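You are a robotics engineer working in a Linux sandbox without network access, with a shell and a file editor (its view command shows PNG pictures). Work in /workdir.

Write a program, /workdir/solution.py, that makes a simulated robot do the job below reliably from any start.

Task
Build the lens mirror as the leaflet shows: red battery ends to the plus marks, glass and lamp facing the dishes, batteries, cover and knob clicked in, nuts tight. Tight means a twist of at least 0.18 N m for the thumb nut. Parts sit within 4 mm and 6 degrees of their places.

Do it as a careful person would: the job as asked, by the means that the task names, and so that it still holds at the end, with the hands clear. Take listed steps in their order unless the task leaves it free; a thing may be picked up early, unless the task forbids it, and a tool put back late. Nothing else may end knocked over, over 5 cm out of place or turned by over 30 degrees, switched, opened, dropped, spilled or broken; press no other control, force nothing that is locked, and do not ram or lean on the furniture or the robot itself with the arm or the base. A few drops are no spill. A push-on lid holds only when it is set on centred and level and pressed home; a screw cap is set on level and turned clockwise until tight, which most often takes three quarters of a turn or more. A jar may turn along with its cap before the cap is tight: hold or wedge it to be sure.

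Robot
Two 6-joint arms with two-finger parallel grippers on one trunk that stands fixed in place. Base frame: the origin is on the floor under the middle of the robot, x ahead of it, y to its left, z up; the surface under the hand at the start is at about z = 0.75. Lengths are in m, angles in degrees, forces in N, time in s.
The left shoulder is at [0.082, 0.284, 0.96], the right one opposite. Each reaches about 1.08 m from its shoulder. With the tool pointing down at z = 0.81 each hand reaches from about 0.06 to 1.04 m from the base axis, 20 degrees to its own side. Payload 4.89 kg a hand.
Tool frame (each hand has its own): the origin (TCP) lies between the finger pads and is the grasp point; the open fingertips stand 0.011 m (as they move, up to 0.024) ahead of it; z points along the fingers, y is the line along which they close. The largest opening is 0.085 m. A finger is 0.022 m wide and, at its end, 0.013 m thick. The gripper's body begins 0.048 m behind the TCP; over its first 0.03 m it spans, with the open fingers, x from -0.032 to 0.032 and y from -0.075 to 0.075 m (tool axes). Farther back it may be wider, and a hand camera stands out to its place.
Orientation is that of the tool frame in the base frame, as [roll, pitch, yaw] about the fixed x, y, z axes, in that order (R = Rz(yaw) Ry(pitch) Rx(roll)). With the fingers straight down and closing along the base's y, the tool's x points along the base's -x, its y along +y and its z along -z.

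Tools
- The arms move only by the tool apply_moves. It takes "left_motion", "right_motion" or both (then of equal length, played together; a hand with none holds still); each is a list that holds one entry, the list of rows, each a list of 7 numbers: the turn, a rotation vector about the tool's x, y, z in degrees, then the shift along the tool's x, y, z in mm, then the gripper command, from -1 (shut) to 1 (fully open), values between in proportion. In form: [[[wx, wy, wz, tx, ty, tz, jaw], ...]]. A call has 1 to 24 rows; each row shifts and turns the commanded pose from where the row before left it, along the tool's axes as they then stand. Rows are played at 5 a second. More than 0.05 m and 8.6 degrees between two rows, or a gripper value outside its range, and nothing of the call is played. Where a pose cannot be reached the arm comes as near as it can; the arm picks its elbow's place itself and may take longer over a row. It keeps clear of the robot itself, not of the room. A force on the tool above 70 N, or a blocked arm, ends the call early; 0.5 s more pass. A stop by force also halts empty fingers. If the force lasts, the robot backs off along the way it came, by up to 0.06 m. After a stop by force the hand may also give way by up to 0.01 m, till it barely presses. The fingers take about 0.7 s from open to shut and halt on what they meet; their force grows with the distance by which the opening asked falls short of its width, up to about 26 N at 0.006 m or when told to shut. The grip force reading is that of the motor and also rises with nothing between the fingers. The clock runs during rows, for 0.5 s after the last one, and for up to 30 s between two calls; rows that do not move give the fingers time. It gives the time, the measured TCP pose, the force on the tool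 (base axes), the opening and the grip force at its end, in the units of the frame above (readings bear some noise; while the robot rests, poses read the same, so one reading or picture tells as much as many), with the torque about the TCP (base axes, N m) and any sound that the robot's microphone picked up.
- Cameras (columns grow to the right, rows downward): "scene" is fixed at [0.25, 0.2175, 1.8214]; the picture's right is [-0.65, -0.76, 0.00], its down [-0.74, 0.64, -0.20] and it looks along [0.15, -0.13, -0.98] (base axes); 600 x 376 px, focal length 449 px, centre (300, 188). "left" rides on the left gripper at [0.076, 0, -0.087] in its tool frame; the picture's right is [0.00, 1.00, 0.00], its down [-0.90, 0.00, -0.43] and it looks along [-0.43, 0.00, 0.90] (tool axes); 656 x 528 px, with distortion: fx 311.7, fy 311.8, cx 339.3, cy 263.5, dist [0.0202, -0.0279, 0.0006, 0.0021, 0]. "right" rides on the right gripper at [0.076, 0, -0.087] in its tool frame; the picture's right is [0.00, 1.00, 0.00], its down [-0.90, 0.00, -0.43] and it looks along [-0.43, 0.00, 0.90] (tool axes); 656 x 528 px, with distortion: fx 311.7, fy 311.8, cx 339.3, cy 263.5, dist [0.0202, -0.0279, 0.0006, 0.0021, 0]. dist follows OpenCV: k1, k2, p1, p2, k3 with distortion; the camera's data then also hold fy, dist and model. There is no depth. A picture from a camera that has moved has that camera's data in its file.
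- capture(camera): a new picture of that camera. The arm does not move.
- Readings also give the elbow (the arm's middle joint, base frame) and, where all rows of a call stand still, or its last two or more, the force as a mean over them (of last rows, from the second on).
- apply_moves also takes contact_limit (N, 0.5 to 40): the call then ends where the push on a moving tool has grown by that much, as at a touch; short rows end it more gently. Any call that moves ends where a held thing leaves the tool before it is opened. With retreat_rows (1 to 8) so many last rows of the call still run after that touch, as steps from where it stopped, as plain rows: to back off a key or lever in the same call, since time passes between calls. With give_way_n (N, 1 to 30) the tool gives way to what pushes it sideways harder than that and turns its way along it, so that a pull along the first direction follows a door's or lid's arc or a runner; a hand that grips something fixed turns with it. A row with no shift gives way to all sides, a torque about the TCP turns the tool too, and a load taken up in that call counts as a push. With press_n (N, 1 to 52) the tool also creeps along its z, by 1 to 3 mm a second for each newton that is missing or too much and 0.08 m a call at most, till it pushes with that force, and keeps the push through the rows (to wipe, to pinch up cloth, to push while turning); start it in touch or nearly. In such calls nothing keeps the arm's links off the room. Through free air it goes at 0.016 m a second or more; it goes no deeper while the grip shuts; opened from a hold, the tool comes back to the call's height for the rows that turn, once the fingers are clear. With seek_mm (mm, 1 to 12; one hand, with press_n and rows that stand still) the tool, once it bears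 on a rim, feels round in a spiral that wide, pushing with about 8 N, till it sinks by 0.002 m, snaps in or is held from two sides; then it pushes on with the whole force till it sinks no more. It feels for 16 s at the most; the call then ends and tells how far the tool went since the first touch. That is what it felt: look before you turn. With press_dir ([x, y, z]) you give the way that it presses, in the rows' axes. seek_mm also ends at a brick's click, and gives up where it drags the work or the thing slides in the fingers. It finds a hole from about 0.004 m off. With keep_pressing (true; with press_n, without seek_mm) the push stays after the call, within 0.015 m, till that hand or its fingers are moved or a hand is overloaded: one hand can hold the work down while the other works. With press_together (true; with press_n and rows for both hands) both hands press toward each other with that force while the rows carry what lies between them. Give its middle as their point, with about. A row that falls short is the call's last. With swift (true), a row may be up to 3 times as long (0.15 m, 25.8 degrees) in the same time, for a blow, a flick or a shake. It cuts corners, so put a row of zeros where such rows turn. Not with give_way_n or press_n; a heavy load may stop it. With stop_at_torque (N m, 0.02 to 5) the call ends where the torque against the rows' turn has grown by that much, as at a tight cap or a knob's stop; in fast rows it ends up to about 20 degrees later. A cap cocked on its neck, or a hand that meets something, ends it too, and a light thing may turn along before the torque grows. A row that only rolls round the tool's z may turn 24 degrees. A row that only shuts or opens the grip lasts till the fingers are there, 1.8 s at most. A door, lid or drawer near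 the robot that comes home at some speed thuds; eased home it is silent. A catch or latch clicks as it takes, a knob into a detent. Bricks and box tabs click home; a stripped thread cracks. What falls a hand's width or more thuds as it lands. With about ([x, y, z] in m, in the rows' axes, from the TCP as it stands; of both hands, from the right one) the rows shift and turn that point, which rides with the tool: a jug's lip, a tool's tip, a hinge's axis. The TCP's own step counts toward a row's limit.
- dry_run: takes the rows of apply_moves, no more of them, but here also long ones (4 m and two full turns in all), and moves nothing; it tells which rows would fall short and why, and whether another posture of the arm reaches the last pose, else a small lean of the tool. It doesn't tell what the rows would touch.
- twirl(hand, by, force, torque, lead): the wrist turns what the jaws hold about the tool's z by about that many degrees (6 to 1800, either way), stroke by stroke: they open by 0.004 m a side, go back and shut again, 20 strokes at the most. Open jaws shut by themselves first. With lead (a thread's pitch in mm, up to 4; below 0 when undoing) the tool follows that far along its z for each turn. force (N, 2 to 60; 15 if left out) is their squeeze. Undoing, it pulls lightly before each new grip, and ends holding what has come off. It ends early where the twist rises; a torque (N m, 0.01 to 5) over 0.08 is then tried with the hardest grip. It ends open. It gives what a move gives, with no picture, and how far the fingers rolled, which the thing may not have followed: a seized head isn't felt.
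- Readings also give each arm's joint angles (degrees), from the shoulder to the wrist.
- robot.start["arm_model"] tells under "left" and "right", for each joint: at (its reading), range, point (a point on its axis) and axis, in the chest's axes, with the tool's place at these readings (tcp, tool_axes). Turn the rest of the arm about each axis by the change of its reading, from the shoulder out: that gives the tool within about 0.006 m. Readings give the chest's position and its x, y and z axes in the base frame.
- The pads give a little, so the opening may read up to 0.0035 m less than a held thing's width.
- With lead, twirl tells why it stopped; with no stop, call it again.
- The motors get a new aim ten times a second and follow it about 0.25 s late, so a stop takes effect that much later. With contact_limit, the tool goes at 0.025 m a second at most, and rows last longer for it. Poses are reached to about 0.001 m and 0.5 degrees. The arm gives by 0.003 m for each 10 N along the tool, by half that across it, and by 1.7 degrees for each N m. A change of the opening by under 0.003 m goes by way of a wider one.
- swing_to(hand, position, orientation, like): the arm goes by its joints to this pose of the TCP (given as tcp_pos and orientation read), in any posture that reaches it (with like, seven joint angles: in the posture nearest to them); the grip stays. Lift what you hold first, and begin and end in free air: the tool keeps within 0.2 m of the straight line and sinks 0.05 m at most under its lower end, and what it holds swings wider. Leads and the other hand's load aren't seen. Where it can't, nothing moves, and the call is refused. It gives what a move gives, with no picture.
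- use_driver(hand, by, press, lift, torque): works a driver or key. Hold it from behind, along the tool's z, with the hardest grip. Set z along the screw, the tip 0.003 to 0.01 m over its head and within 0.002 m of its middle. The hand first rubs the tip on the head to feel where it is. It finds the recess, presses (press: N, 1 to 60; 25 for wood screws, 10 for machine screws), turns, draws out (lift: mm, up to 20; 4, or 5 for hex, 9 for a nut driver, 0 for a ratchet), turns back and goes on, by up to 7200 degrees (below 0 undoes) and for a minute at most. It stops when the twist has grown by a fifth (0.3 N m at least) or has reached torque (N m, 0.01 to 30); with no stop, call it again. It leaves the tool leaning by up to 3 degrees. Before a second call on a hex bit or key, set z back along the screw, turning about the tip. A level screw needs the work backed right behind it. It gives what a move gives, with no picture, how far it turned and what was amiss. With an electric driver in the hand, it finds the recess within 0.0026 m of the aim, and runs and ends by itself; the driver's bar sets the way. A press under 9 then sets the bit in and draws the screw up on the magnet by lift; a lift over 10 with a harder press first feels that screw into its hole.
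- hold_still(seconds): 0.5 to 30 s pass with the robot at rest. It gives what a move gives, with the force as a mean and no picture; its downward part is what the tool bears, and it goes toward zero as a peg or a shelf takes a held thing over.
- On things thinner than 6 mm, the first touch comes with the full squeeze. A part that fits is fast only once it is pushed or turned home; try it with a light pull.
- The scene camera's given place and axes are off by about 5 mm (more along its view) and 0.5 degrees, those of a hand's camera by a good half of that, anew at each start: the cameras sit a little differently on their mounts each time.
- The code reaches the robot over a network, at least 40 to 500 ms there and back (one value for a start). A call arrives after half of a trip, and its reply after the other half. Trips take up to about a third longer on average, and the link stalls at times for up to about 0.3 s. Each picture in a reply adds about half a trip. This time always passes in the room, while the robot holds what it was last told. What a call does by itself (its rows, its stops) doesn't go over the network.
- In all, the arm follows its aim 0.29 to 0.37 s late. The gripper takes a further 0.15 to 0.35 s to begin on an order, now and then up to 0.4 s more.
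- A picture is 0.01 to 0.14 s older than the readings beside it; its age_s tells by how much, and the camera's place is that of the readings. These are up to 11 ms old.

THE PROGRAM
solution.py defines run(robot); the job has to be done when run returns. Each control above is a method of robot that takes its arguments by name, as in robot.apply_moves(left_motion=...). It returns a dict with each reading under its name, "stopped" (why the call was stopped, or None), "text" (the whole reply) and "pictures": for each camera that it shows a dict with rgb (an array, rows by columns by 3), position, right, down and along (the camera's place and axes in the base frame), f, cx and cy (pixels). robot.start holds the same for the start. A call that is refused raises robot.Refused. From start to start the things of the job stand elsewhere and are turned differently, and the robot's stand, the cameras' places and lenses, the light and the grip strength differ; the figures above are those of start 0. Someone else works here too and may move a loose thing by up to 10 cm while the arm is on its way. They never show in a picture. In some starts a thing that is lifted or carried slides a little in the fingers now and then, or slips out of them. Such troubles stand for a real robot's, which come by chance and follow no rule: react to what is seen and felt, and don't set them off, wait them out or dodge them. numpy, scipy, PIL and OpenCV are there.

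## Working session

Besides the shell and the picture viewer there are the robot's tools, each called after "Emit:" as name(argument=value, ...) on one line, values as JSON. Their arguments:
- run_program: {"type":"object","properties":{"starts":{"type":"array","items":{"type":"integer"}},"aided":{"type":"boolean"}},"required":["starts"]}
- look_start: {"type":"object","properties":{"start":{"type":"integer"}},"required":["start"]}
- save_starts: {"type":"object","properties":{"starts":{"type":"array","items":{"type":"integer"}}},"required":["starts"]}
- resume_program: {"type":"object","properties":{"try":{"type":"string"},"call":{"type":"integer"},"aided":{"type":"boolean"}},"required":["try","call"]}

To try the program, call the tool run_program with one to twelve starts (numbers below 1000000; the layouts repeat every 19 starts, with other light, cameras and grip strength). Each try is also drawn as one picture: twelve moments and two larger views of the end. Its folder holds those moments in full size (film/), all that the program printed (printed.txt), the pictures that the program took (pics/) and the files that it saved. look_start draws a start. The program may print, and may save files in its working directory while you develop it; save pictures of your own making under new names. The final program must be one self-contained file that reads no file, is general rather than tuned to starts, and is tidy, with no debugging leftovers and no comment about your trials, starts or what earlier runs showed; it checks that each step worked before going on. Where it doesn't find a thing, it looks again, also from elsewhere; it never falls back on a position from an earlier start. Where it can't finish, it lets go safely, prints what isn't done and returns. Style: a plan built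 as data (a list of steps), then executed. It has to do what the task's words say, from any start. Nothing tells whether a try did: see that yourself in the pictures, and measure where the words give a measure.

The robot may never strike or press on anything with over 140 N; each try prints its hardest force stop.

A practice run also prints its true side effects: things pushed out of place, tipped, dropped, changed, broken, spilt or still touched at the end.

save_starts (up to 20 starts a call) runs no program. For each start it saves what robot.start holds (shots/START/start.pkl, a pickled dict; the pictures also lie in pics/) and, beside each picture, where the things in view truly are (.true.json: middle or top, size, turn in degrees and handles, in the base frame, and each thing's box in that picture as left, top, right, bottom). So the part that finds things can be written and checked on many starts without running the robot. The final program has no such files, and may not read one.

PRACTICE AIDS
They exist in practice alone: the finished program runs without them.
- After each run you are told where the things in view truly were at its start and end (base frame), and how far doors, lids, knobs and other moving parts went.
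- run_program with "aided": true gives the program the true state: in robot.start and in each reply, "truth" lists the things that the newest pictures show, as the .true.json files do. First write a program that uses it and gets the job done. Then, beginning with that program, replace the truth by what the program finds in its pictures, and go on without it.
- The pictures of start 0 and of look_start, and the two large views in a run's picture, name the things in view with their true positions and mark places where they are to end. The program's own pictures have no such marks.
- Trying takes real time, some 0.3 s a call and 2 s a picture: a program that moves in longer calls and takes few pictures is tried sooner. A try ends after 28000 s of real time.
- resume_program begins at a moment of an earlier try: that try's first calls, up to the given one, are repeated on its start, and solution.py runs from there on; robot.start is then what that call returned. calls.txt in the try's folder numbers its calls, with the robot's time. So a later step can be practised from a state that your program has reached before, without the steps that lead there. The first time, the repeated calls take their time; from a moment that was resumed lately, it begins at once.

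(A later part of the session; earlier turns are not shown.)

```bash
cd /workdir/runs; f() { grep -E "STEP|FORCED|TROUBLE|GRASP|^\[[0-9 ]*\] +(nut!+|mirror!) " $1/trace.txt | sed 's/frame.*//; s/<run_path>.Trouble//' | cut -c1-170; }; for s in 2 6 10 12; do echo == $s; f 016_start$s; done
```

```text
== 2
[64 95] STEP practice nut
[67 131]  GRASP right True part [-100.9,-103.0,-20.6] [-0.4,-0.3,0.0] hold [-0.0,-0.0,20.1] [-180.0,0.0,-150.0] 0.0375 16.4
[82 156] FORCED nut
[95 180]      nut!! [-53.5,-211.6,-24.6] [-1.1,-3.0,0.9] est-true [0.7, 0.8, -0.4] tilt 180 yaw 119.0
[101 222]  GRASP left True part [-53.5,-211.6,-24.6] [-1.1,-3.0,0.9] hold [-10.7,0.0,23.1] [180.0,44.0,180.0] 0.0375 26.3
[108 233] TROUBLE <run_path>.OutOfReach: the left hand did not reach its aim
[120 255]      nut!! [-53.4,-211.6,-24.6] [-0.4,1.4,-0.4] est-true [1.1, 0.8, -0.4] tilt 180 yaw 119.0
[123 284]  GRASP right True part [-53.4,-211.6,-24.6] [-0.4,1.4,-0.4] hold [-10.7,0.0,23.1] [180.0,44.0,180.0] 0.0375 15.4
[162 351]      nut! [-89.6,-278.6,-15.1] [0.0,-0.6,-90.5] est-true [0.8, 0.1, -0.6] tilt 90 yaw 180.0
[165 370]  GRASP right False part [-89.6,-278.6,-15.1] [0.0,-0.6,-90.5] hold [2.0,0.0,17.6] [180.0,0.0,180.0] 0.0375 6.5
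[204 467]  GRASP right True part [-18.6,-241.1,-14.6] [0.0,-0.7,89.3] hold [20.1,0.0,12.6] [180.0,-50.0,180.0] 0.0375 2.8
[242 543]  GRASP right True part [-59.7,-219.2,-19.9] [-0.6,-1.0,-0.9] hold [-0.0,0.0,20.1] [180.0,0.0,150.0] 0.0375 8.2
[269 583] STEP practice mirror
[272 590]  GRASP right True part [95.2,-212.1,36.4] [0.4,-0.5,-0.1] hold [0.0,0.0,45.1] [180.0,0.0,90.0] 0.024 0.4
[286 615] FORCED mirror
[301 642]      mirror! [-40.3,193.9,-9.3] [2.3,0.2,-3.0] est-true [0.1, 0.3, 0.2] tilt 88 yaw -3.0
[313 688]  GRASP left False part [-40.3,193.9,-9.3] [2.3,0.2,-3.0] hold [-71.0,0.0,19.5] [180.0,0.0,180.0] 0.032799999999999996 2.6
[325 706] TROUBLE : the mirror sits awkwardly in the fingers
[338 727]      mirror! [-40.1,193.4,-9.3] [2.3,-0.0,-2.8] est-true [0.3, 0.8, 0.2] tilt 88 yaw -3.0
[349 772]  GRASP left False part [-40.1,193.4,-9.3] [2.3,-0.0,-2.8] hold [-71.0,0.0,19.5] [180.0,0.0,180.0] 0.032799999999999996 2.9
[361 790] TROUBLE : the mirror sits awkwardly in the fingers
== 6
[64 87] STEP practice nut
[69 128]  GRASP left True part [-34.8,302.9,-20.5] [-3.3,-0.7,0.5] hold [-0.0,-0.0,20.1] [-180.0,0.0,-165.0] 0.0375 10.1
[84 152] FORCED nut
[101 197]  GRASP right True part [-37.5,-245.6,-20.4] [6.5,1.3,0.7] hold [-0.7,2.5,21.8] [180.0,12.0,105.0] 0.0375 7.6
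[126 231] STEP practice mirror
[129 238]  GRASP right True part [94.7,-212.2,35.7] [0.6,0.2,-0.0] hold [0.0,0.0,45.1] [180.0,0.0,90.0] 0.024 0.6
[145 265] FORCED mirror
[157 284]      mirror! [-52.0,-233.1,-13.5] [2.1,-7.8,-98.3] est-true [0.4, 0.3, -0.0] tilt 92 yaw 82.0
[160 319]  GRASP right True part [-52.0,-233.1,-13.5] [2.1,-7.8,-98.3] hold [77.5,0.0,21.4] [180.0,-36.0,180.0] 0.032799999999999996 0.1
[174 343] TROUBLE : the mirror is not to be made out in the fingers
[192 376]      mirror! [-39.3,-220.1,-22.1] [-0.1,0.1,-89.7] est-true [0.1, 0.3, -0.6] tilt 90 yaw -90.0
[196 416]  GRASP right True part [-39.3,-220.1,-22.1] [-0.1,0.1,-89.7] hold [-79.5,0.0,21.3] [180.0,-48.0,-0.0] 0.032799999999999996 0.6
[212 440] TROUBLE : the mirror is not to be made out in the fingers
== 10
[64 116] STEP practice nut
[69 160]  GRASP left True part [-142.7,181.1,-26.3] [-0.6,-3.5,2.3] hold [-0.0,0.0,20.1] [180.0,0.0,180.0] 0.0375 25.5
[82 186] FORCED nut
[95 212]      nut!! [1.3,-169.8,-24.5] [-6.2,6.6,-0.9] est-true [1.2, 1.0, -0.3] tilt 180 yaw 2.0
[99 254]  GRASP right True part [1.3,-169.8,-24.5] [-6.2,6.6,-0.9] hold [-11.3,0.0,25.4] [180.0,48.0,180.0] 0.0375 34.1
[137 335]      nut! [3.1,145.8,-14.9] [0.0,0.1,-50.5] est-true [1.3, 0.4, -0.4] tilt 90 yaw -140.0
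[142 358]  GRASP left False part [3.1,145.8,-14.9] [0.0,0.1,-50.5] hold [-0.6,0.0,19.3] [180.0,12.0,180.0] 0.0375 5.0
[187 475]      nut! [-6.6,193.8,-15.4] [0.0,-0.1,135.0] est-true [-0.0, -0.0, -0.9] tilt 90 yaw 46.0
[193 503]  GRASP right True part [-6.6,193.8,-15.4] [0.0,-0.1,135.0] hold [20.1,0.0,14.1] [180.0,-50.0,180.0] 0.0375 3.8
[237 612]  GRASP left True part [0.7,279.9,-20.4] [-0.5,-0.2,1.7] hold [-0.0,0.0,20.1] [180.0,0.0,135.0] 0.0375 10.7
[259 653] STEP practice mirror
[264 666]  GRASP right True part [95.2,-212.2,35.9] [0.2,-0.2,0.0] hold [-0.0,-0.0,45.1] [-180.0,0.0,-90.0] 0.024 0.3
[280 700] FORCED mirror
[292 722]      mirror! [-50.2,-181.6,-7.7] [0.4,-0.1,90.7] est-true [0.2, 0.8, -0.2] tilt 90 yaw 91.0
[295 758]  GRASP right True part [-50.2,-181.6,-7.7] [0.4,-0.1,90.7] hold [77.5,0.0,21.4] [180.0,-36.0,180.0] 0.032799999999999996 0.2
[310 787] TROUBLE : the mirror is not to be made out in the fingers
[428 1288] TROUBLE : the fingers had no room at the mirror
== 12
[57 81] STEP practice nut
[62 121]  GRASP left True part [-153.8,303.6,-26.9] [-3.3,0.5,-0.1] hold [-0.0,0.0,20.1] [180.0,0.0,135.0] 0.0375 19.3
[73 138] TROUBLE : the nut did not come up with the fingers
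[86 183]  GRASP left True part [-127.5,355.4,-26.5] [-3.4,-0.0,-0.1] hold [-1.8,-1.8,21.8] [180.0,-12.0,45.0] 0.0375 18.3
[98 204] FORCED nut
[112 229]      nut! [-6.6,-223.1,-14.8] [0.0,-0.2,131.1] est-true [0.0, 0.0, -0.3] tilt 90 yaw 41.0
[116 250]  GRASP right True part [-6.6,-223.1,-14.8] [0.0,-0.2,131.1] hold [20.1,0.0,12.6] [180.0,-50.0,180.0] 0.0375 2.6
[152 321]  GRASP right True part [-60.0,-178.9,-20.1] [1.4,0.2,-0.2] hold [-0.0,0.0,20.1] [180.0,0.0,105.0] 0.0375 9.1
[179 359] STEP practice mirror
[182 364]  GRASP right True part [94.7,-212.1,34.8] [1.1,0.4,0.0] hold [0.0,0.0,45.1] [180.0,0.0,90.0] 0.024 0.4
[194 385] FORCED mirror
[209 411]      mirror! [-38.5,201.8,-11.9] [0.1,-9.4,-179.7] est-true [0.9, 0.2, -0.4] tilt 90 yaw 1.0
[215 455]  GRASP right True part [-38.5,201.8,-11.9] [0.1,-9.4,-179.7] hold [77.5,0.0,21.4] [180.0,-36.0,180.0] 0.032799999999999996 0.4
[229 476] TROUBLE : the right hand was stopped on its way (stopped in row 16 (right hand): the held thing left the tool; the commanded pose is now the measured one)
[243 502]      mirror! [-60.5,178.2,-9.9] [-0.5,-0.3,6.4] est-true [-0.1, 0.6, -0.4] tilt 90 yaw 7.0
[249 547]  GRASP right True part [-60.5,178.2,-9.9] [-0.5,-0.3,6.4] hold [-79.5,0.0,19.8] [180.0,-48.0,-0.0] 0.032799999999999996 1.0
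[278 598] TROUBLE <run_path>.OutOfReach: the right hand did not reach its aim
```

```bash
cd /workdir; ls; wc -l src/*.py; ls backup; ls runs | tail -30; cp -r src backup/src_016
```

```text
backup
dev
pics
runs
shots
solution.py
src
start0
tmp
   184 src/a_geometry.py
   161 src/b1_parts.py
    47 src/b2_hand.py
   233 src/c_vision.py
   269 src/d_search.py
   211 src/e_arm.py
   304 src/f_bench.py
   699 src/g_build.py
  2108 total
src_008
src_011
src_012
src_014
012_start6
012_start9
013_start0
013_start1
013_start11
013_start15
013_start16
013_start17
013_start2
013_start5
013_start7
013_start8
014_start0
014_start1
014_start11
014_start15
014_start16
014_start3
014_start7
014_start8
015_start10
015_start12
015_start2
015_start4
015_start6
015_start9
016_start10
016_start12
016_start2
016_start6
```

```bash
cd /workdir; cat src/a_geometry.py src/b1_parts.py
```

```text
"""Builds the lens mirror of the leaflet with a two-armed robot.

The hand cameras are calibrated on the mirror's foot, every part is found by fitting its model to the edges in
several pictures, and the steps of PLAN are then carried out and checked one after the other.
"""
import contextlib
import copy
import functools
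import heapq
import itertools
from dataclasses import dataclass, field
from typing import Callable

import cv2
import numpy as np
from scipy import ndimage
from scipy.optimize import least_squares
from scipy.spatial.transform import Rotation

MM = 0.001
UP = np.array([0.0, 0.0, 1.0])


# ---------------------------------------------------------------------------------------------------------------
# Poses (4 x 4 matrices) and convex solids
# ---------------------------------------------------------------------------------------------------------------

def shift(x=0.0, y=0.0, z=0.0):
    pose = np.eye(4)
    pose[:3, 3] = x, y, z
    return pose


def turned(vector):
    """The turn by a rotation vector, in radians."""
    pose = np.eye(4)
    pose[:3, :3] = cv2.Rodrigues(np.asarray(vector, float))[0]
    return pose


def turn(axis, degrees):
    return turned(np.radians(degrees) * np.eye(3)['xyz'.index(axis)])


def turn_vector(pose):
    return Rotation.from_matrix(pose[:3, :3]).as_rotvec()


def at(position, pose):
    """The orientation of a pose, put at another position."""
    pose = pose.copy()
    pose[:3, 3] = position
    return pose


def with_axes(position, axes):
    """The pose at a position whose x, y and z axes are, as nearly as can be, the given ones."""
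    return at(position, turned(Rotation.from_matrix(np.transpose(axes)).as_rotvec()))


def inverse(pose):
    return at(-pose[:3, :3].T @ pose[:3, 3], at(0.0, pose).T)


def carry(pose, points):
    return points @ pose[:3, :3].T + pose[:3, 3]


def unit(vectors):
    return vectors / (np.linalg.norm(vectors, axis=-1, keepdims=True) + 1e-12)


def angle_between(a, b):
    return float(np.degrees(np.arccos(np.clip(unit(a) @ unit(b), -1.0, 1.0))))


def distance(a, b):
    return float(np.linalg.norm(a[:3, 3] - b[:3, 3]))


def heading(pose):
    """The direction of a pose's x axis seen from above, in degrees."""
    return float(np.degrees(np.arctan2(pose[1, 0] - pose[0, 1], pose[0, 0] + pose[1, 1])))


def apart(a, b):
    """The angle between two poses, in degrees."""
    return float(np.degrees(np.linalg.norm(turn_vector(inverse(a) @ b))))


def raised(pose, height):
    return shift(z=height) @ pose


def sweep(start, goal, shares, spin=None, bend=0.0):
    """Poses on the way from start to goal, turning by `spin` degrees about the vertical and bulging by a vector."""
    spin = heading(goal @ inverse(start)) if spin is None else spin
    rest = turn_vector(inverse(start) @ turn('z', -spin) @ goal)
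    return [at(start[:3, 3] + share * ((goal - start)[:3, 3] + 4 * (1 - share) * bend),
               turn('z', share * spin) @ start @ turned(share * rest)) for share in shares]


def circle(radius, x=0.0, y=0.0, sides=40):
    angles = np.linspace(0.0, 2 * np.pi, sides, endpoint=False)
    return np.c_[x + radius * np.cos(angles), y + radius * np.sin(angles)]


def rectangle(x0, x1, y0, y1, radius=0.0):
    corners = np.array([(x1 - radius, y1 - radius), (x0 + radius, y1 - radius),
                        (x0 + radius, y0 + radius), (x1 - radius, y0 + radius)], float)
    if not radius:
        return corners
    arcs = np.radians(90 * np.arange(4)[:, None] + np.linspace(0, 90, 4))
    return (corners[:, None] + radius * np.stack([np.cos(arcs), np.sin(arcs)], -1)).reshape(-1, 2)


def loop(outline, z, frame=np.eye(4)):
    """An outline in mm at the height z of a frame, as points in m."""
    return carry(frame, np.c_[outline, np.full(len(outline), z)] * MM)


class Solid:
    """A convex body: its corners, and its faces as rows of outward normal and offset."""

    def __init__(self, corners, faces):
        self.corners, self.faces = corners, faces
        self.low, self.high = corners.min(0), corners.max(0)

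    def moved(self, pose):
        normals = self.faces[:, :3] @ pose[:3, :3].T
        return Solid(carry(pose, self.corners), np.c_[normals, self.faces[:, 3] + normals @ pose[:3, 3]])

    def clearance(self, points):
        """How far the points are outside, at least."""
        return (points @ self.faces[:, :3].T - self.faces[:, 3]).max(-1)

    def hides(self, eye, points, margin=0.0):
        """Which of the points the body, grown by a margin, hides from the eye."""
        outside = self.faces[:, :3] @ eye - self.faces[:, 3] - margin
        rate = (points - eye) @ self.faces[:, :3].T
        crossing = -outside / np.where(np.abs(rate) < 1e-12, 1e-12, rate)
        enter = np.where(rate < 0, crossing, 0.0).max(1)
        leave = np.where(rate >= 0, crossing, 1.0).min(1)
        return enter < np.minimum(leave, 1.0)

    def skin(self, spacing):
        """Points on the surface, about that far apart."""
        low, high = np.split(self.corners, 2)
        rim = np.r_[0, np.cumsum(np.linalg.norm(np.roll(low, -1, 0) - low, axis=1))]
        stops = np.linspace(0, rim[-1], int(np.ceil(rim[-1] / spacing)), endpoint=False)
        ring = np.stack([np.interp(stops, rim, np.r_[column, column[0]]) for column in low.T], 1)
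        ring = np.r_[ring, low] if len(low) == 4 else ring
        rise, middle = high[0] - low[0], low.mean(0)
        walls = [ring + share * rise for share in np.linspace(0, 1, int(np.ceil(np.linalg.norm(rise) / spacing)) + 1)]
        shares = np.arange(0, 1, spacing / np.linalg.norm(ring - middle, axis=1).max())[1:]
        lid = np.vstack([middle] + [middle + share * (ring[::2] - middle) for share in shares])
        return np.vstack(walls + [lid, lid + rise])


def prism(outline, z0, z1, frame=np.eye(4)):
    """A convex outline in mm, drawn out from z0 to z1 along the z axis of a frame."""
    sides = np.roll(outline, -1, 0) - outline
    normals = unit(np.c_[sides[:, 1], -sides[:, 0]])
    walls = np.c_[normals, np.zeros(len(outline)), (normals * outline).sum(1) * MM]
    faces = np.r_[walls, [[0, 0, 1, z1 * MM], [0, 0, -1, -z0 * MM]]]
    return Solid(np.r_[loop(outline, z0), loop(outline, z1)], faces).moved(frame)


def box(x0, x1, y0, y1, z0, z1, frame=np.eye(4)):
    return prism(rectangle(x0, x1, *sorted((y0, y1))), z0, z1, frame)


def clearances(points, radii, solids, limit):
    """How far a set of balls keeps from each solid that it comes nearer to than a limit."""
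    lows, highs = points - (radii[:, None] + limit), points + (radii[:, None] + limit)
    low, high = lows.min(0), highs.max(0)
    found = []
    for solid in solids:
        if (solid.low < high).all() and (solid.high > low).all():
            near = ((highs > solid.low) & (lows < solid.high)).all(1)
            found.append((solid.clearance(points[near]) - radii[near]).min(initial=limit))
    return np.array([gap for gap in found if gap < limit])


# ---------------------------------------------------------------------------------------------------------------
# The kit. Sizes are in mm; each part's frame lies as the foot's does once the part is built in: x points from
# the dishes to the batteries, z up, and the foot's origin is the middle of its top.
# ---------------------------------------------------------------------------------------------------------------

ALONG_X = turn('y', 90)
ALONG_Y = turn('x', -90)
HALF_TURN = turn('z', 180)
EITHER_WAY = (np.eye(4), HALF_TURN)
SPINS = tuple(turn('z', angle) for angle in range(0, 360, 15))
BOARD_TOP, TABLE_TOP = -27.5 * MM, -33.5 * MM


@dataclass
class Grip:
    """A way to hold a part from above, closing along its y (or its x), with the fingertips at the height `tips`.

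    The hand may slide across the line of closing, lean about it (degrees) and stay a little higher.
    """
    width: float
    tips: float
    along_x: bool = False
    middle: float = 0.0
    slides: tuple = (0,)
    leans: tuple = (0, 12, -12, 24, -24, 36, -36, 48, -48)
    lifts: tuple = (0, 1.5, 3)
    builds: bool = True


@dataclass(eq=False)
class Kind:
    """A kind of part, as the cameras and the fingers meet it.

    body: its solids, each with the tone (see View.tone) in which it stands out, or None if it does not.
    marks: closed lines on it, each with the tone that is stronger inside of it.
    grips: the ways to hold it. Those that do not build only serve to lay it somewhere else.
    twins: the turns about z that leave it the same.
    rolls: whether it is round about x.
    lookalikes: the turns about z by which it may be mistaken at first sight.
    tell: a tone, and points of which one has it; they help to tell the part from its lookalikes.
    racks: the places in which it stands on the board, if it does not lie about.
    righted: for a part that has fallen over, its proper kind, and the pose in that one's frame in which it is let go.
    """
    name: str
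    body: list
    marks: list = field(default_factory=list)
    grips: list = field(default_factory=list)
    twins: tuple = (np.eye(4),)
    rolls: bool = False
    lookalikes: tuple = (np.eye(4),)
    tell: tuple = ()
    racks: tuple = ()
    righted: tuple = ()

    @property
    def proper(self):
        """The kind that it is when it has not fallen over."""
        return self.righted[0] if self.righted else self

    def solids(self, pose):
        return [solid.moved(pose) for solid, _ in self.body]

    def corners(self, pose=np.eye(4)):
        return carry(pose, np.vstack([solid.corners for solid, _ in self.body]))

    def skin(self):
        return np.vstack([solid.skin(6 * MM) for solid, _ in self.body])

    def upright(self, pose):
        """The same pose, with the z axis of a part that rolls turned as far up as it goes."""
        return pose @ turn('x', np.degrees(np.arctan2(-pose[2, 1], pose[2, 2]))) if self.rolls else pose


def place(x, y, z, yaw=0):
    return shift(x * MM, y * MM, z * MM) @ turn('z', yaw)


def dish(colour):
    return Kind(f'{colour} dish', [(prism(circle(18.7), -7.6, 7.4), colour)], [(loop(circle(16.6), 7.4), 'dark')],
                [Grip(38, -0.5)], SPINS)


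FOOT_SOLIDS = [prism(rectangle(-69, 8, -92, 92, 14), -27.5, 0), box(62, 69, -60, 60, -27.5, 0),
               prism(rectangle(-69, 69, 37, 92, 14), -27.5, 0), prism(rectangle(-69, 69, -92, -37, 14), -27.5, 0),
               box(8, 62, -37, 37, -27.5, -12)]
FOOT = Kind('foot', [(prism(rectangle(-69, 69, -92, 92, 14), -27.5, 0), None)],
            [(loop(circle(23.4, -42, 48), 0), 'blue'), (loop(circle(23.4, -42, -48), 0), 'teal'),
             (loop(rectangle(-14.3, 6.3, 62.7, 81.3), 0), 'dark'),
             (loop(rectangle(-14.3, 6.3, -81.3, -62.7), 0), 'dark'),
             (loop(rectangle(7.9, 62, -37.1, 37.1), 0), 'dark')])
BATTERY = Kind('battery', [(prism(circle(6.8, sides=32), -24, 24, ALONG_X), 'warm')],
               [(loop(circle(6.85, sides=32), 11.7, ALONG_X), 'any')],
               [Grip(14, -3.5, slides=(0, 6, -6, 12, -12), lifts=(0, 1.5)),
                Grip(14, -3.5, slides=(18, -18, 24, -24), lifts=(0, 1.5), builds=False),
                Grip(50, -3.5, along_x=True, slides=(0, 6, -6), builds=False)],
               rolls=True, lookalikes=EITHER_WAY, tell=('red', (18, 0, 0)))
COVER = Kind('cover', [(box(-30, 30, -40, 40, 2.3, 4), 'grey'), (box(-15, 15, -5.5, 5.5, 4, 15.2), None),
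                       (box(-26, 26, -36, 36, 0, 2.3), None)],
             [(loop(rectangle(-14.7, 14.7, -5.3, 5.3), 15.2), 'light')],
             [Grip(12, 6.5), Grip(30, 6.5, along_x=True)], EITHER_WAY)
KNOB = Kind('knob', [(prism(circle(10.9), -7.2, 6.4), 'warm')], [], [Grip(22, -3.5)], SPINS)
BLUE_DISH, GREEN_DISH = dish('blue'), dish('green')
POST = Kind('post', [(prism(rectangle(-10, 10, -9, 9, 1.8), 0, 161.5), 'teal'),
                     (prism(circle(3, 0, 4, 12), 161.5, 187), None)],
            [(loop(rectangle(-4.5, 4.5, -161.5, -85), -9, ALONG_Y), 'dark')],
            [Grip(20, 125, along_x=True, leans=(0, 12, -12))],
            lookalikes=EITHER_WAY, racks=(place(95, 185, -23.5), place(95, 255, -23.5)))
MIRROR = Kind('mirror', [(prism(circle(59.4, sides=72), -5.8, 5.8, ALONG_X), 'any'),
                         (box(-4, 4, 59.4, 70, -10.4, 10.4), 'dark'), (box(-4, 4, -70, -59.4, -10.4, 10.4), 'dark')],
              [(loop(circle(54, sides=72), -5.8, ALONG_X), 'any')],
              [Grip(12, 21, along_x=True, leans=(0, 12, -12))],
              lookalikes=EITHER_WAY, racks=(place(95, -212, 35.7),))
BAR = Kind('lamp bar', [(prism(rectangle(-13, 13, -88, 88, 6), -6.8, 6.7), 'teal'),
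                        (box(-16.8, -13, -57.2, 57.2, -5, 4.4), 'light')],
           [(loop(circle(4.3, 0, y), 6.7), 'dark') for y in (-76, 76)],
           [Grip(30, -4.5, along_x=True, middle=-2, slides=(0, 15, -15, 30, -30), lifts=(0, 1.5, 3, 4.5, 6)),
            Grip(30, -3, along_x=True, middle=-2, slides=(45, -45, 60, -60), builds=False)],
           lookalikes=EITHER_WAY, tell=('warm', (-15, 0, 2)))
NUT = Kind('nut', [(prism(circle(12.8), -3, 6.4), 'dark'), (prism(circle(8, sides=16), -7, -3), None)],
           [(loop(circle(3.2), 6.4), 'dark')], [Grip(25.5, -3.5)], SPINS)

# Parts that have slipped from the fingers and fallen over. The hand leans far to take them, and far the other way
# to set them down. A nut that lies on its head is turned only so far that it topples on to its collar.
X_UP = turn('y', -90)
FALLEN_POST = Kind('post', [(prism(rectangle(-9.5, 9.5, -9.5, 9.5, 1.8), -80.7, 80.7, ALONG_X), 'teal'),
                            (prism(circle(7, sides=8), 80.7, 106.2, ALONG_X), None)], [],
                   [Grip(19, -8, slides=(10, -5, 25), leans=(48, 36, 60)),
                    Grip(19, -11, slides=(60,), leans=(90, 78, 66)),
                    Grip(19, -7, slides=(0, 20, -20, 40, -40), builds=False)],
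                   lookalikes=EITHER_WAY, tell=('dark', (95, 4, 0), (95, -4, 0), (95, 0, 4), (95, 0, -4)),
                   righted=(POST, place(0, 0, 80.7) @ X_UP))
FLAT_MIRROR = Kind('mirror', [(prism(circle(59.4, sides=72), -5.8, 5.8), 'any'),
                              (box(59.4, 70, -10.4, 10.4, -4, 4), 'dark'), (box(-70, -59.4, -10.4, 10.4, -4, 4), 'dark')],
                   [(loop(circle(54, sides=72), 5.8), 'any')], [Grip(20.8, -4.3, slides=(70,), leans=(48, 36), lifts=(0, 1.5)),
                        Grip(20.8, -4.3, slides=(71, -71), leans=(0,), lifts=(0, 1.5), builds=False)], EITHER_WAY,
                   lookalikes=tuple(turn('z', angle) for angle in range(0, 180, 5)),
                   righted=(MIRROR, X_UP @ turn('z', 90)))
NUT_ON_RIM = Kind('nut', [(prism(circle(12.8), -3, 6.4, ALONG_X), 'dark'),
                          (prism(circle(8, sides=16), -7, -3, ALONG_X), 'dark')], [],
                  [Grip(25.5, -11, slides=(10.5,), leans=(50, 56)), Grip(25.5, -6, slides=(2,), builds=False)],
                  rolls=True, lookalikes=(np.eye(4), place(3.4, 0, 0, 180)), righted=(NUT, X_UP))
NUT_ON_HEAD = Kind('nut', [NUT.body[0], (prism(circle(8, sides=16), 6.4, 10.4), None)], [],
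                   [Grip(25.5, -1.5, slides=(-2,), leans=(-48, -44)), Grip(25.5, -1, builds=False)], SPINS,
                   righted=(NUT, place(0, 0, 15.5) @ turn('y', 108)))

BOARD = box(-118, 138, -308, 308, -33.5, -27.5)
TABLE = box(-1000, 1000, -1500, 1500, -100, -33.5)
LEAFLET_AT_NEAREST = box(0, 20, -400, 400, 0, 310, place(200, 0, -33.5) @ turn('y', 26))
KNOB_SHAFT = prism(circle(3, -42, 0, 12), 0, 10)
BOARD_FITTINGS = [prism(rectangle(77, 113, 164, 276, 4), -27.5, -2), prism(rectangle(82, 108, -260, -164, 4), -27.5, -9.5),
                  *(box(x - 3, x + 3, y - 11, y + 11, -27.5, -17) for x in (-89, -53) for y in (187, 231, 275))]


def ground(points):
    """The height of the foot, the board or the table under the points."""
    solids = FOOT_SOLIDS + [BOARD]
    over = [((points[..., :2] > solid.low[:2]) & (points[..., :2] < solid.high[:2])).all(-1) for solid in solids]
    return np.select(over, [solid.high[2] for solid in solids], TABLE_TOP)
```

```bash
cd /workdir; cat src/b2_hand.py src/c_vision.py
```

```text
# ---------------------------------------------------------------------------------------------------------------
# The hand's shape, in the tool frame
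# ---------------------------------------------------------------------------------------------------------------

WIDEST = 85 * MM
POINTING_DOWN = turn('y', 180)
LINK_RADIUS = 65 * MM
BODY = [box(-24, 24, -30, 30, -70, -48), prism(circle(38, sides=16), -200, -70),
        box(-53, -28, -19, 19, -119, -82), box(36, 97, -17, 17, -125, -83)]


def tip_reach(gap):
    """How far the fingertips stand ahead of the TCP: they swing forward as they close."""
    return np.sqrt(0.0571 ** 2 - (gap / 2 - 0.0049) ** 2) - 0.033


def finger_solids(gap):
    """Both fingers (pad, knuckle, inner and outer link), and the palm."""
    half, tip = gap / 2 / MM, tip_reach(gap) / MM
    solids = []
    for side in (1, -1):
        solids += [box(-11, 11, side * half, side * (half + 13), tip - 38, tip),
                   box(-20, 20, side * (half + 1), side * (half + 32), tip - 60, tip - 36),
                   box(-20, 20, side * 8, side * 60, -95, tip - 60),
                   box(-20, 20, side * 58, side * 75, -93, -33)]
    return solids + [box(-32, 32, -42, 42, -110, -66)]


@functools.cache
def hand_balls(gap):
    """Points on the hand, and the room that each needs: little at the fingertips, more further up."""
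    solids = finger_solids(gap)[:-1] + BODY
    points = np.vstack([solid.skin(5 * MM if solid.high[2] > -0.02 else 9 * MM) for solid in solids])
    return points, np.interp(tip_reach(gap) - points[:, 2], [0.015, 0.06, 0.1], [0.0, 3 * MM, 6 * MM])


def holds(kind):
    """All the ways to hold a kind of part: (the grip, the tool's pose in the part's frame, how awkward it is)."""
    spins = SPINS if kind.twins is SPINS else EITHER_WAY
    for rank, grip in enumerate(kind.grips):
        for lean, slide, spin, lift in itertools.product(grip.leans, grip.slides, spins, grip.lifts):
            dip = 11 * np.sin(np.radians(lean))
            tips = place(slide - dip, 0, grip.tips + lift + abs(dip)) @ turn('y', lean) @ POINTING_DOWN
            tool = place(grip.middle, 0, 0, 90 * grip.along_x) @ spin @ tips @ shift(z=-tip_reach(grip.width * MM))
            yield grip, tool, 0.4 * rank + (lean / 24) ** 2 + 0.025 * abs(lean) + 0.02 * abs(slide) + lift


# ---------------------------------------------------------------------------------------------------------------
# Pictures, and fitting a part's model to the edges in them
# ---------------------------------------------------------------------------------------------------------------

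# What each tone makes of a colour's shares of red, green and blue, and of its brightness.
TONES = {'warm': (1, 0, -1, 0), 'red': (1, -1, 0, 0), 'teal': (-1, 1, 0, 0), 'green': (-0.5, 1, -0.5, 0),
         'blue': (-0.5, -0.5, 1, 0), 'grey': (-2, 0, 2, -0.4), 'dark': (0, 0, 0, -1.5), 'light': (0, 0, 0, 1.5)}


def camera_pose(picture):
    return with_axes(picture['position'], [picture['right'], picture['down'], picture['along']])


class View:
    """A picture of a hand camera that sits at `mount` on the tool, taken with the fingers a gap apart."""

    def __init__(self, picture, mount, gap):
        self.given, self.mount, self.gap = camera_pose(picture), mount, gap
        self.focal = np.array([picture['f'], picture.get('fy', picture['f'])], float)
        self.centre = np.array([picture['cx'], picture['cy']], float)
        self.distortion = np.array(picture.get('dist', np.zeros(5)), float)
        self.pixels = np.ascontiguousarray(picture['rgb'], np.uint8)
        sample = self.pixels[::4, ::4].reshape(-1, 3).astype(float)
        brightness = sample.sum(1)
        self.white = np.median(sample[brightness >= np.percentile(brightness, 55)], 0).astype(np.float32) + 1
        self.place(np.eye(4), np.eye(4))

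    def place(self, frame, error):
        """Applies a calibration: `frame` takes the arm's base to the foot, `error` corrects the camera's mount."""
        self.pose = frame @ self.given @ error
        self.eye = self.pose[:3, 3]
        self.tool = frame @ self.given @ inverse(self.mount)
        self.fingers = [solid.moved(self.tool) for solid in finger_solids(self.gap)]
        return self

    def plane(self, points):
        """The points on the undistorted picture plane."""
        local = (points - self.eye) @ self.pose[:3, :3]
        return local[..., :2] / np.maximum(local[..., 2:], 1e-3)

    def project(self, points):
        x, y = np.moveaxis(np.clip(self.plane(points), -1.3, 1.3), -1, 0)
        k1, k2, p1, p2, k3 = self.distortion
        square = x * x + y * y
        gain = 1 + square * (k1 + square * (k2 + square * k3))
        bent = np.stack([x * gain + 2 * p1 * x * y + p2 * (square + 2 * x * x),
                         y * gain + p1 * (square + 2 * y * y) + 2 * p2 * x * y], -1)
        return bent * self.focal + self.centre

    def rays(self, pixels):
        matrix = np.array([[self.focal[0], 0, self.centre[0]], [0, self.focal[1], self.centre[1]], [0, 0, 1]])
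        flat = cv2.undistortPoints(np.asarray(pixels, float).reshape(-1, 1, 2), matrix, self.distortion)[:, 0]
        return unit(np.c_[flat, np.ones(len(flat))] @ self.pose[:3, :3].T)

    def frames(self, points):
        """Which points lie well inside the picture, away from the corners where the lens model is poor."""
        pixels = self.project(points)
        inside = ((pixels > 5) & (pixels < np.array(self.pixels.shape[1::-1]) - 6)).all(-1)
        return inside & (np.linalg.norm(self.plane(points), axis=-1) < 0.95)

    def sees(self, points, blockers, margin=1.5 * MM):
        seen = self.frames(points)
        if seen.any():
            low, high = np.minimum(points.min(0), self.eye) - margin, np.maximum(points.max(0), self.eye) + margin
            for solid in itertools.chain(self.fingers, blockers):
                if (solid.low < high).all() and (solid.high > low).all():
                    ends = points + unit(self.eye - points) * 4 * margin
                    seen &= ~solid.hides(self.eye, ends, margin)
        return seen

    def mask(self, blockers):
        """1 for the pixels that neither the fingers nor the blockers cover."""
        mask = np.ones(self.pixels.shape[:2], np.uint8)
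        for solid in itertools.chain(self.fingers, blockers):
            cv2.fillConvexPoly(mask, cv2.convexHull(np.round(self.project(solid.corners)).astype(np.int32)), 0)
        return cv2.erode(mask, np.ones((3, 3), np.uint8))

    def colours(self, pixels):
        """Colours at sub-pixel places (rows by columns by 2), as shares of the picture's bright background."""
        x0, y0 = np.maximum(np.floor(pixels.min((0, 1))).astype(int) - 3, 0)
        x1, y1 = np.ceil(pixels.max((0, 1))).astype(int) + 4
        patch = self.pixels[y0:y1, x0:x1].astype(np.float32) / self.white
        grid = (pixels - (x0, y0)).astype(np.float32)
        return np.maximum(cv2.remap(patch, grid, None, cv2.INTER_CUBIC, borderMode=cv2.BORDER_REPLICATE), 0.0)

    @staticmethod
    def tone(colours, name):
        """How strongly colours have a tone: about 0 on the table and 1 on a part of that tone."""
        red, green, blue = np.moveaxis(colours, -1, 0)
        total = red + green + blue + 0.15
        on_red, on_green, on_blue, on_light = TONES[name]
        return (on_red * red + on_green * green + on_blue * blue) * 3 / total + on_light * np.log(total / 3)


def model_lines(kind, pose, view):
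    """The closed lines of a part in a view, in the part's frame: (points, tone, the solid that they outline)."""
    for solid, tone in kind.body:
        if tone:
            flat = view.plane(carry(pose, solid.corners)).astype(np.float32)
            yield solid.corners[cv2.convexHull(flat, returnPoints=False).ravel()], tone, solid
    for points, tone in kind.marks:
        yield points, tone, None


def line_samples(points, pose, view):
    """Points along a closed line, evenly spread in the view, with the line's outward normals there."""
    closed = np.r_[points, points[:1]]
    pixels = view.project(carry(pose, closed))
    length = np.r_[0, np.cumsum(np.linalg.norm(np.diff(pixels, axis=0), axis=1))]
    stops = np.linspace(0, length[-1], int(np.clip(length[-1] / 2.5, 8, 140)), endpoint=False) + 0.4
    samples, ahead = (np.stack([np.interp(stops + lead, length, column) for column in closed.T], 1) for lead in (0, 0.2))
    tangent = unit(view.project(carry(pose, ahead)) - view.project(carry(pose, samples)))
    winding = np.sign((pixels[:-1, 0] * pixels[1:, 1] - pixels[1:, 0] * pixels[:-1, 1]).sum())
    return samples, winding * np.c_[tangent[:, 1], -tangent[:, 0]]


def edge_offsets(view, pixels, normals, tone, reach):
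    """How far along each normal the picture's edge lies, within a reach in pixels; NaN where there is none."""
    steps = np.arange(-reach - 2.5, reach + 2.6, 0.5)
    colours = view.colours(pixels[:, None] + steps[:, None] * normals[:, None])
    if tone == 'any':
        strength = 1.5 * np.linalg.norm(ndimage.gaussian_filter1d(np.log(colours + 0.1), 1.5, 1, order=1), axis=-1)
    else:
        strength = -ndimage.gaussian_filter1d(View.tone(colours, tone), 1.5, 1, order=1)
    peaks = (strength[:, 5:-5] >= strength[:, 4:-6]) & (strength[:, 5:-5] >= strength[:, 6:-4])
    merit = np.sqrt(np.maximum(strength[:, 5:-5], 0)) * peaks * np.exp(-0.5 * (steps[5:-5] / (1.2 * reach)) ** 2)
    best, rows = merit.argmax(1) + 5, np.arange(len(pixels))
    found = (merit.max(1) > 0) & (strength[rows, best] > 0.022)
    window = colours[rows[:, None], best[:, None] + np.arange(-4, 5)]
    step = window[:, -1] - window[:, 0]
    slope = np.maximum((np.diff(window, axis=1) * step[:, None]).sum(-1), 0) ** 2 + 1e-12
    fine = (slope * np.arange(-3.5, 4)).sum(1) / slope.sum(1) * 0.5
    return np.where(found, steps[best] + fine, np.nan)


def match_edges(kind, pose, view, blockers, reach):
    """The visible points of a part's lines (in its frame), their normals and the edges' pixels (NaN if none)."""
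    eye = carry(inverse(pose), view.eye)
    matches = [(np.zeros((0, 3)), np.zeros((0, 2)), np.zeros((0, 2)))]
    if not view.frames(kind.corners(pose)).any():
        return matches[0]
    for points, tone, outlined in model_lines(kind, pose, view):
        samples, normals = line_samples(points, pose, view)
        seen = view.sees(carry(pose, samples), blockers)
        for solid, _ in kind.body:
            if solid is not outlined:
                seen &= ~solid.hides(eye, samples + unit(eye - samples) * 0.5 * MM, -0.05 * MM)
        if seen.any():
            samples, normals = samples[seen], normals[seen]
            pixels = view.project(carry(pose, samples))
            matches.append((samples, normals, pixels + edge_offsets(view, pixels, normals, tone, reach)[:, None] * normals))
    return tuple(np.vstack(column) for column in zip(*matches))


@dataclass
class Fit:
    """A fitted pose, with the number of model points in view and of those that lie on an edge, for each view."""
    pose: np.ndarray
    seen: np.ndarray
    matched: np.ndarray

    @property
    def share(self):
        return self.matched.sum() / max(self.seen.sum(), 25)

    @property
    def score(self):
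        return 2 * self.matched.sum() - self.seen.sum()


def likeliest(fits):
    """The first of some fits, unless another is clearly better."""
    best = max(fits, key=lambda found: found.score)
    return best if best.score > fits[0].score + 5 + 0.25 * fits[0].seen.sum() else fits[0]


def fit(kind, pose, views, blockers, doubt, reaches=(6, 3, 2, 1.5), pivot=None):
    """Moves a pose until the part's lines lie on the views' edges.

    doubt: how far the pose may be off along (mm) and about (degrees) the axes of the pivot, else of the part.
    """
    scale = np.r_[np.array(doubt[:3]) * MM, np.radians(doubt[3:])] + 1e-9
    pivot = pose if pivot is None else pivot
    local = inverse(pivot) @ pose

    def changed(change):
        return pivot @ at(change[:3], turned(change[3:])) @ local

    def misses(change, matches):
        moved = changed(change)
        return np.concatenate([((view.project(carry(moved, samples)) - edges) * normals).sum(1)
                               for view, (samples, normals, edges) in zip(views, matches)])

    change = np.zeros(6)
    for reach in reaches:
        matches = [match_edges(kind, changed(change), view, blockers, reach) for view in views]
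        base = misses(change, matches)
        found = np.isfinite(base)
        slopes = np.stack([misses(change + nudge, matches) - base for nudge in 1e-5 * np.eye(6)], 1)[found] / 1e-5 * scale
        step = np.zeros(6)
        for softness in np.geomspace(reach, max(0.5, reach / 4), 5):
            weights = 0.5 / (1 + ((base[found] + slopes @ step) / softness) ** 2) ** 2
            step = np.linalg.solve((slopes.T * weights) @ slopes + np.eye(6), -(slopes.T * weights) @ base[found] - change / scale)
        change = change + step * scale
    counts = np.array([len(samples) for samples, _, _ in matches])
    close = np.split(np.abs(misses(change, matches)) < 0.9, np.cumsum(counts)[:-1])
    pose = kind.upright(changed(change)) if pivot is pose else changed(change)
    return Fit(pose, counts, np.array([part.sum() for part in close]))


def calibrate(frame, views, blockers):
    """Fits an arm's frame and the error of its camera's mount to the foot in that camera's views."""
    doubt = np.r_[0.02, 0.02, 0.02, 0.2, [4 * MM] * 3, [0.01] * 3]

    def unpack(values):
        return at(values[:3], turned(values[3] * UP)) @ frame, at(values[4:7], turned(values[7:]))

    def misses(values, matches):
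        moved, error = unpack(values)
        rows = []
        for view, (samples, normals, edges) in zip(views, matches):
            back = view.pose @ inverse(moved @ view.given @ error)
            rows.append(((view.project(carry(back, samples)) - edges) * normals).sum(1))
        return np.r_[np.nan_to_num(np.concatenate(rows)), 0.5 * values / doubt]

    values = np.zeros(len(doubt))
    for reach in (14, 9, 5, 3, 2, 1.5):
        matches = [match_edges(FOOT, np.eye(4), view.place(*unpack(values)), blockers, reach) for view in views]
        values = least_squares(misses, values, args=(matches,), loss='cauchy', f_scale=max(0.35, reach / 5),
                               x_scale=doubt, max_nfev=12).x
    return unpack(values)
```

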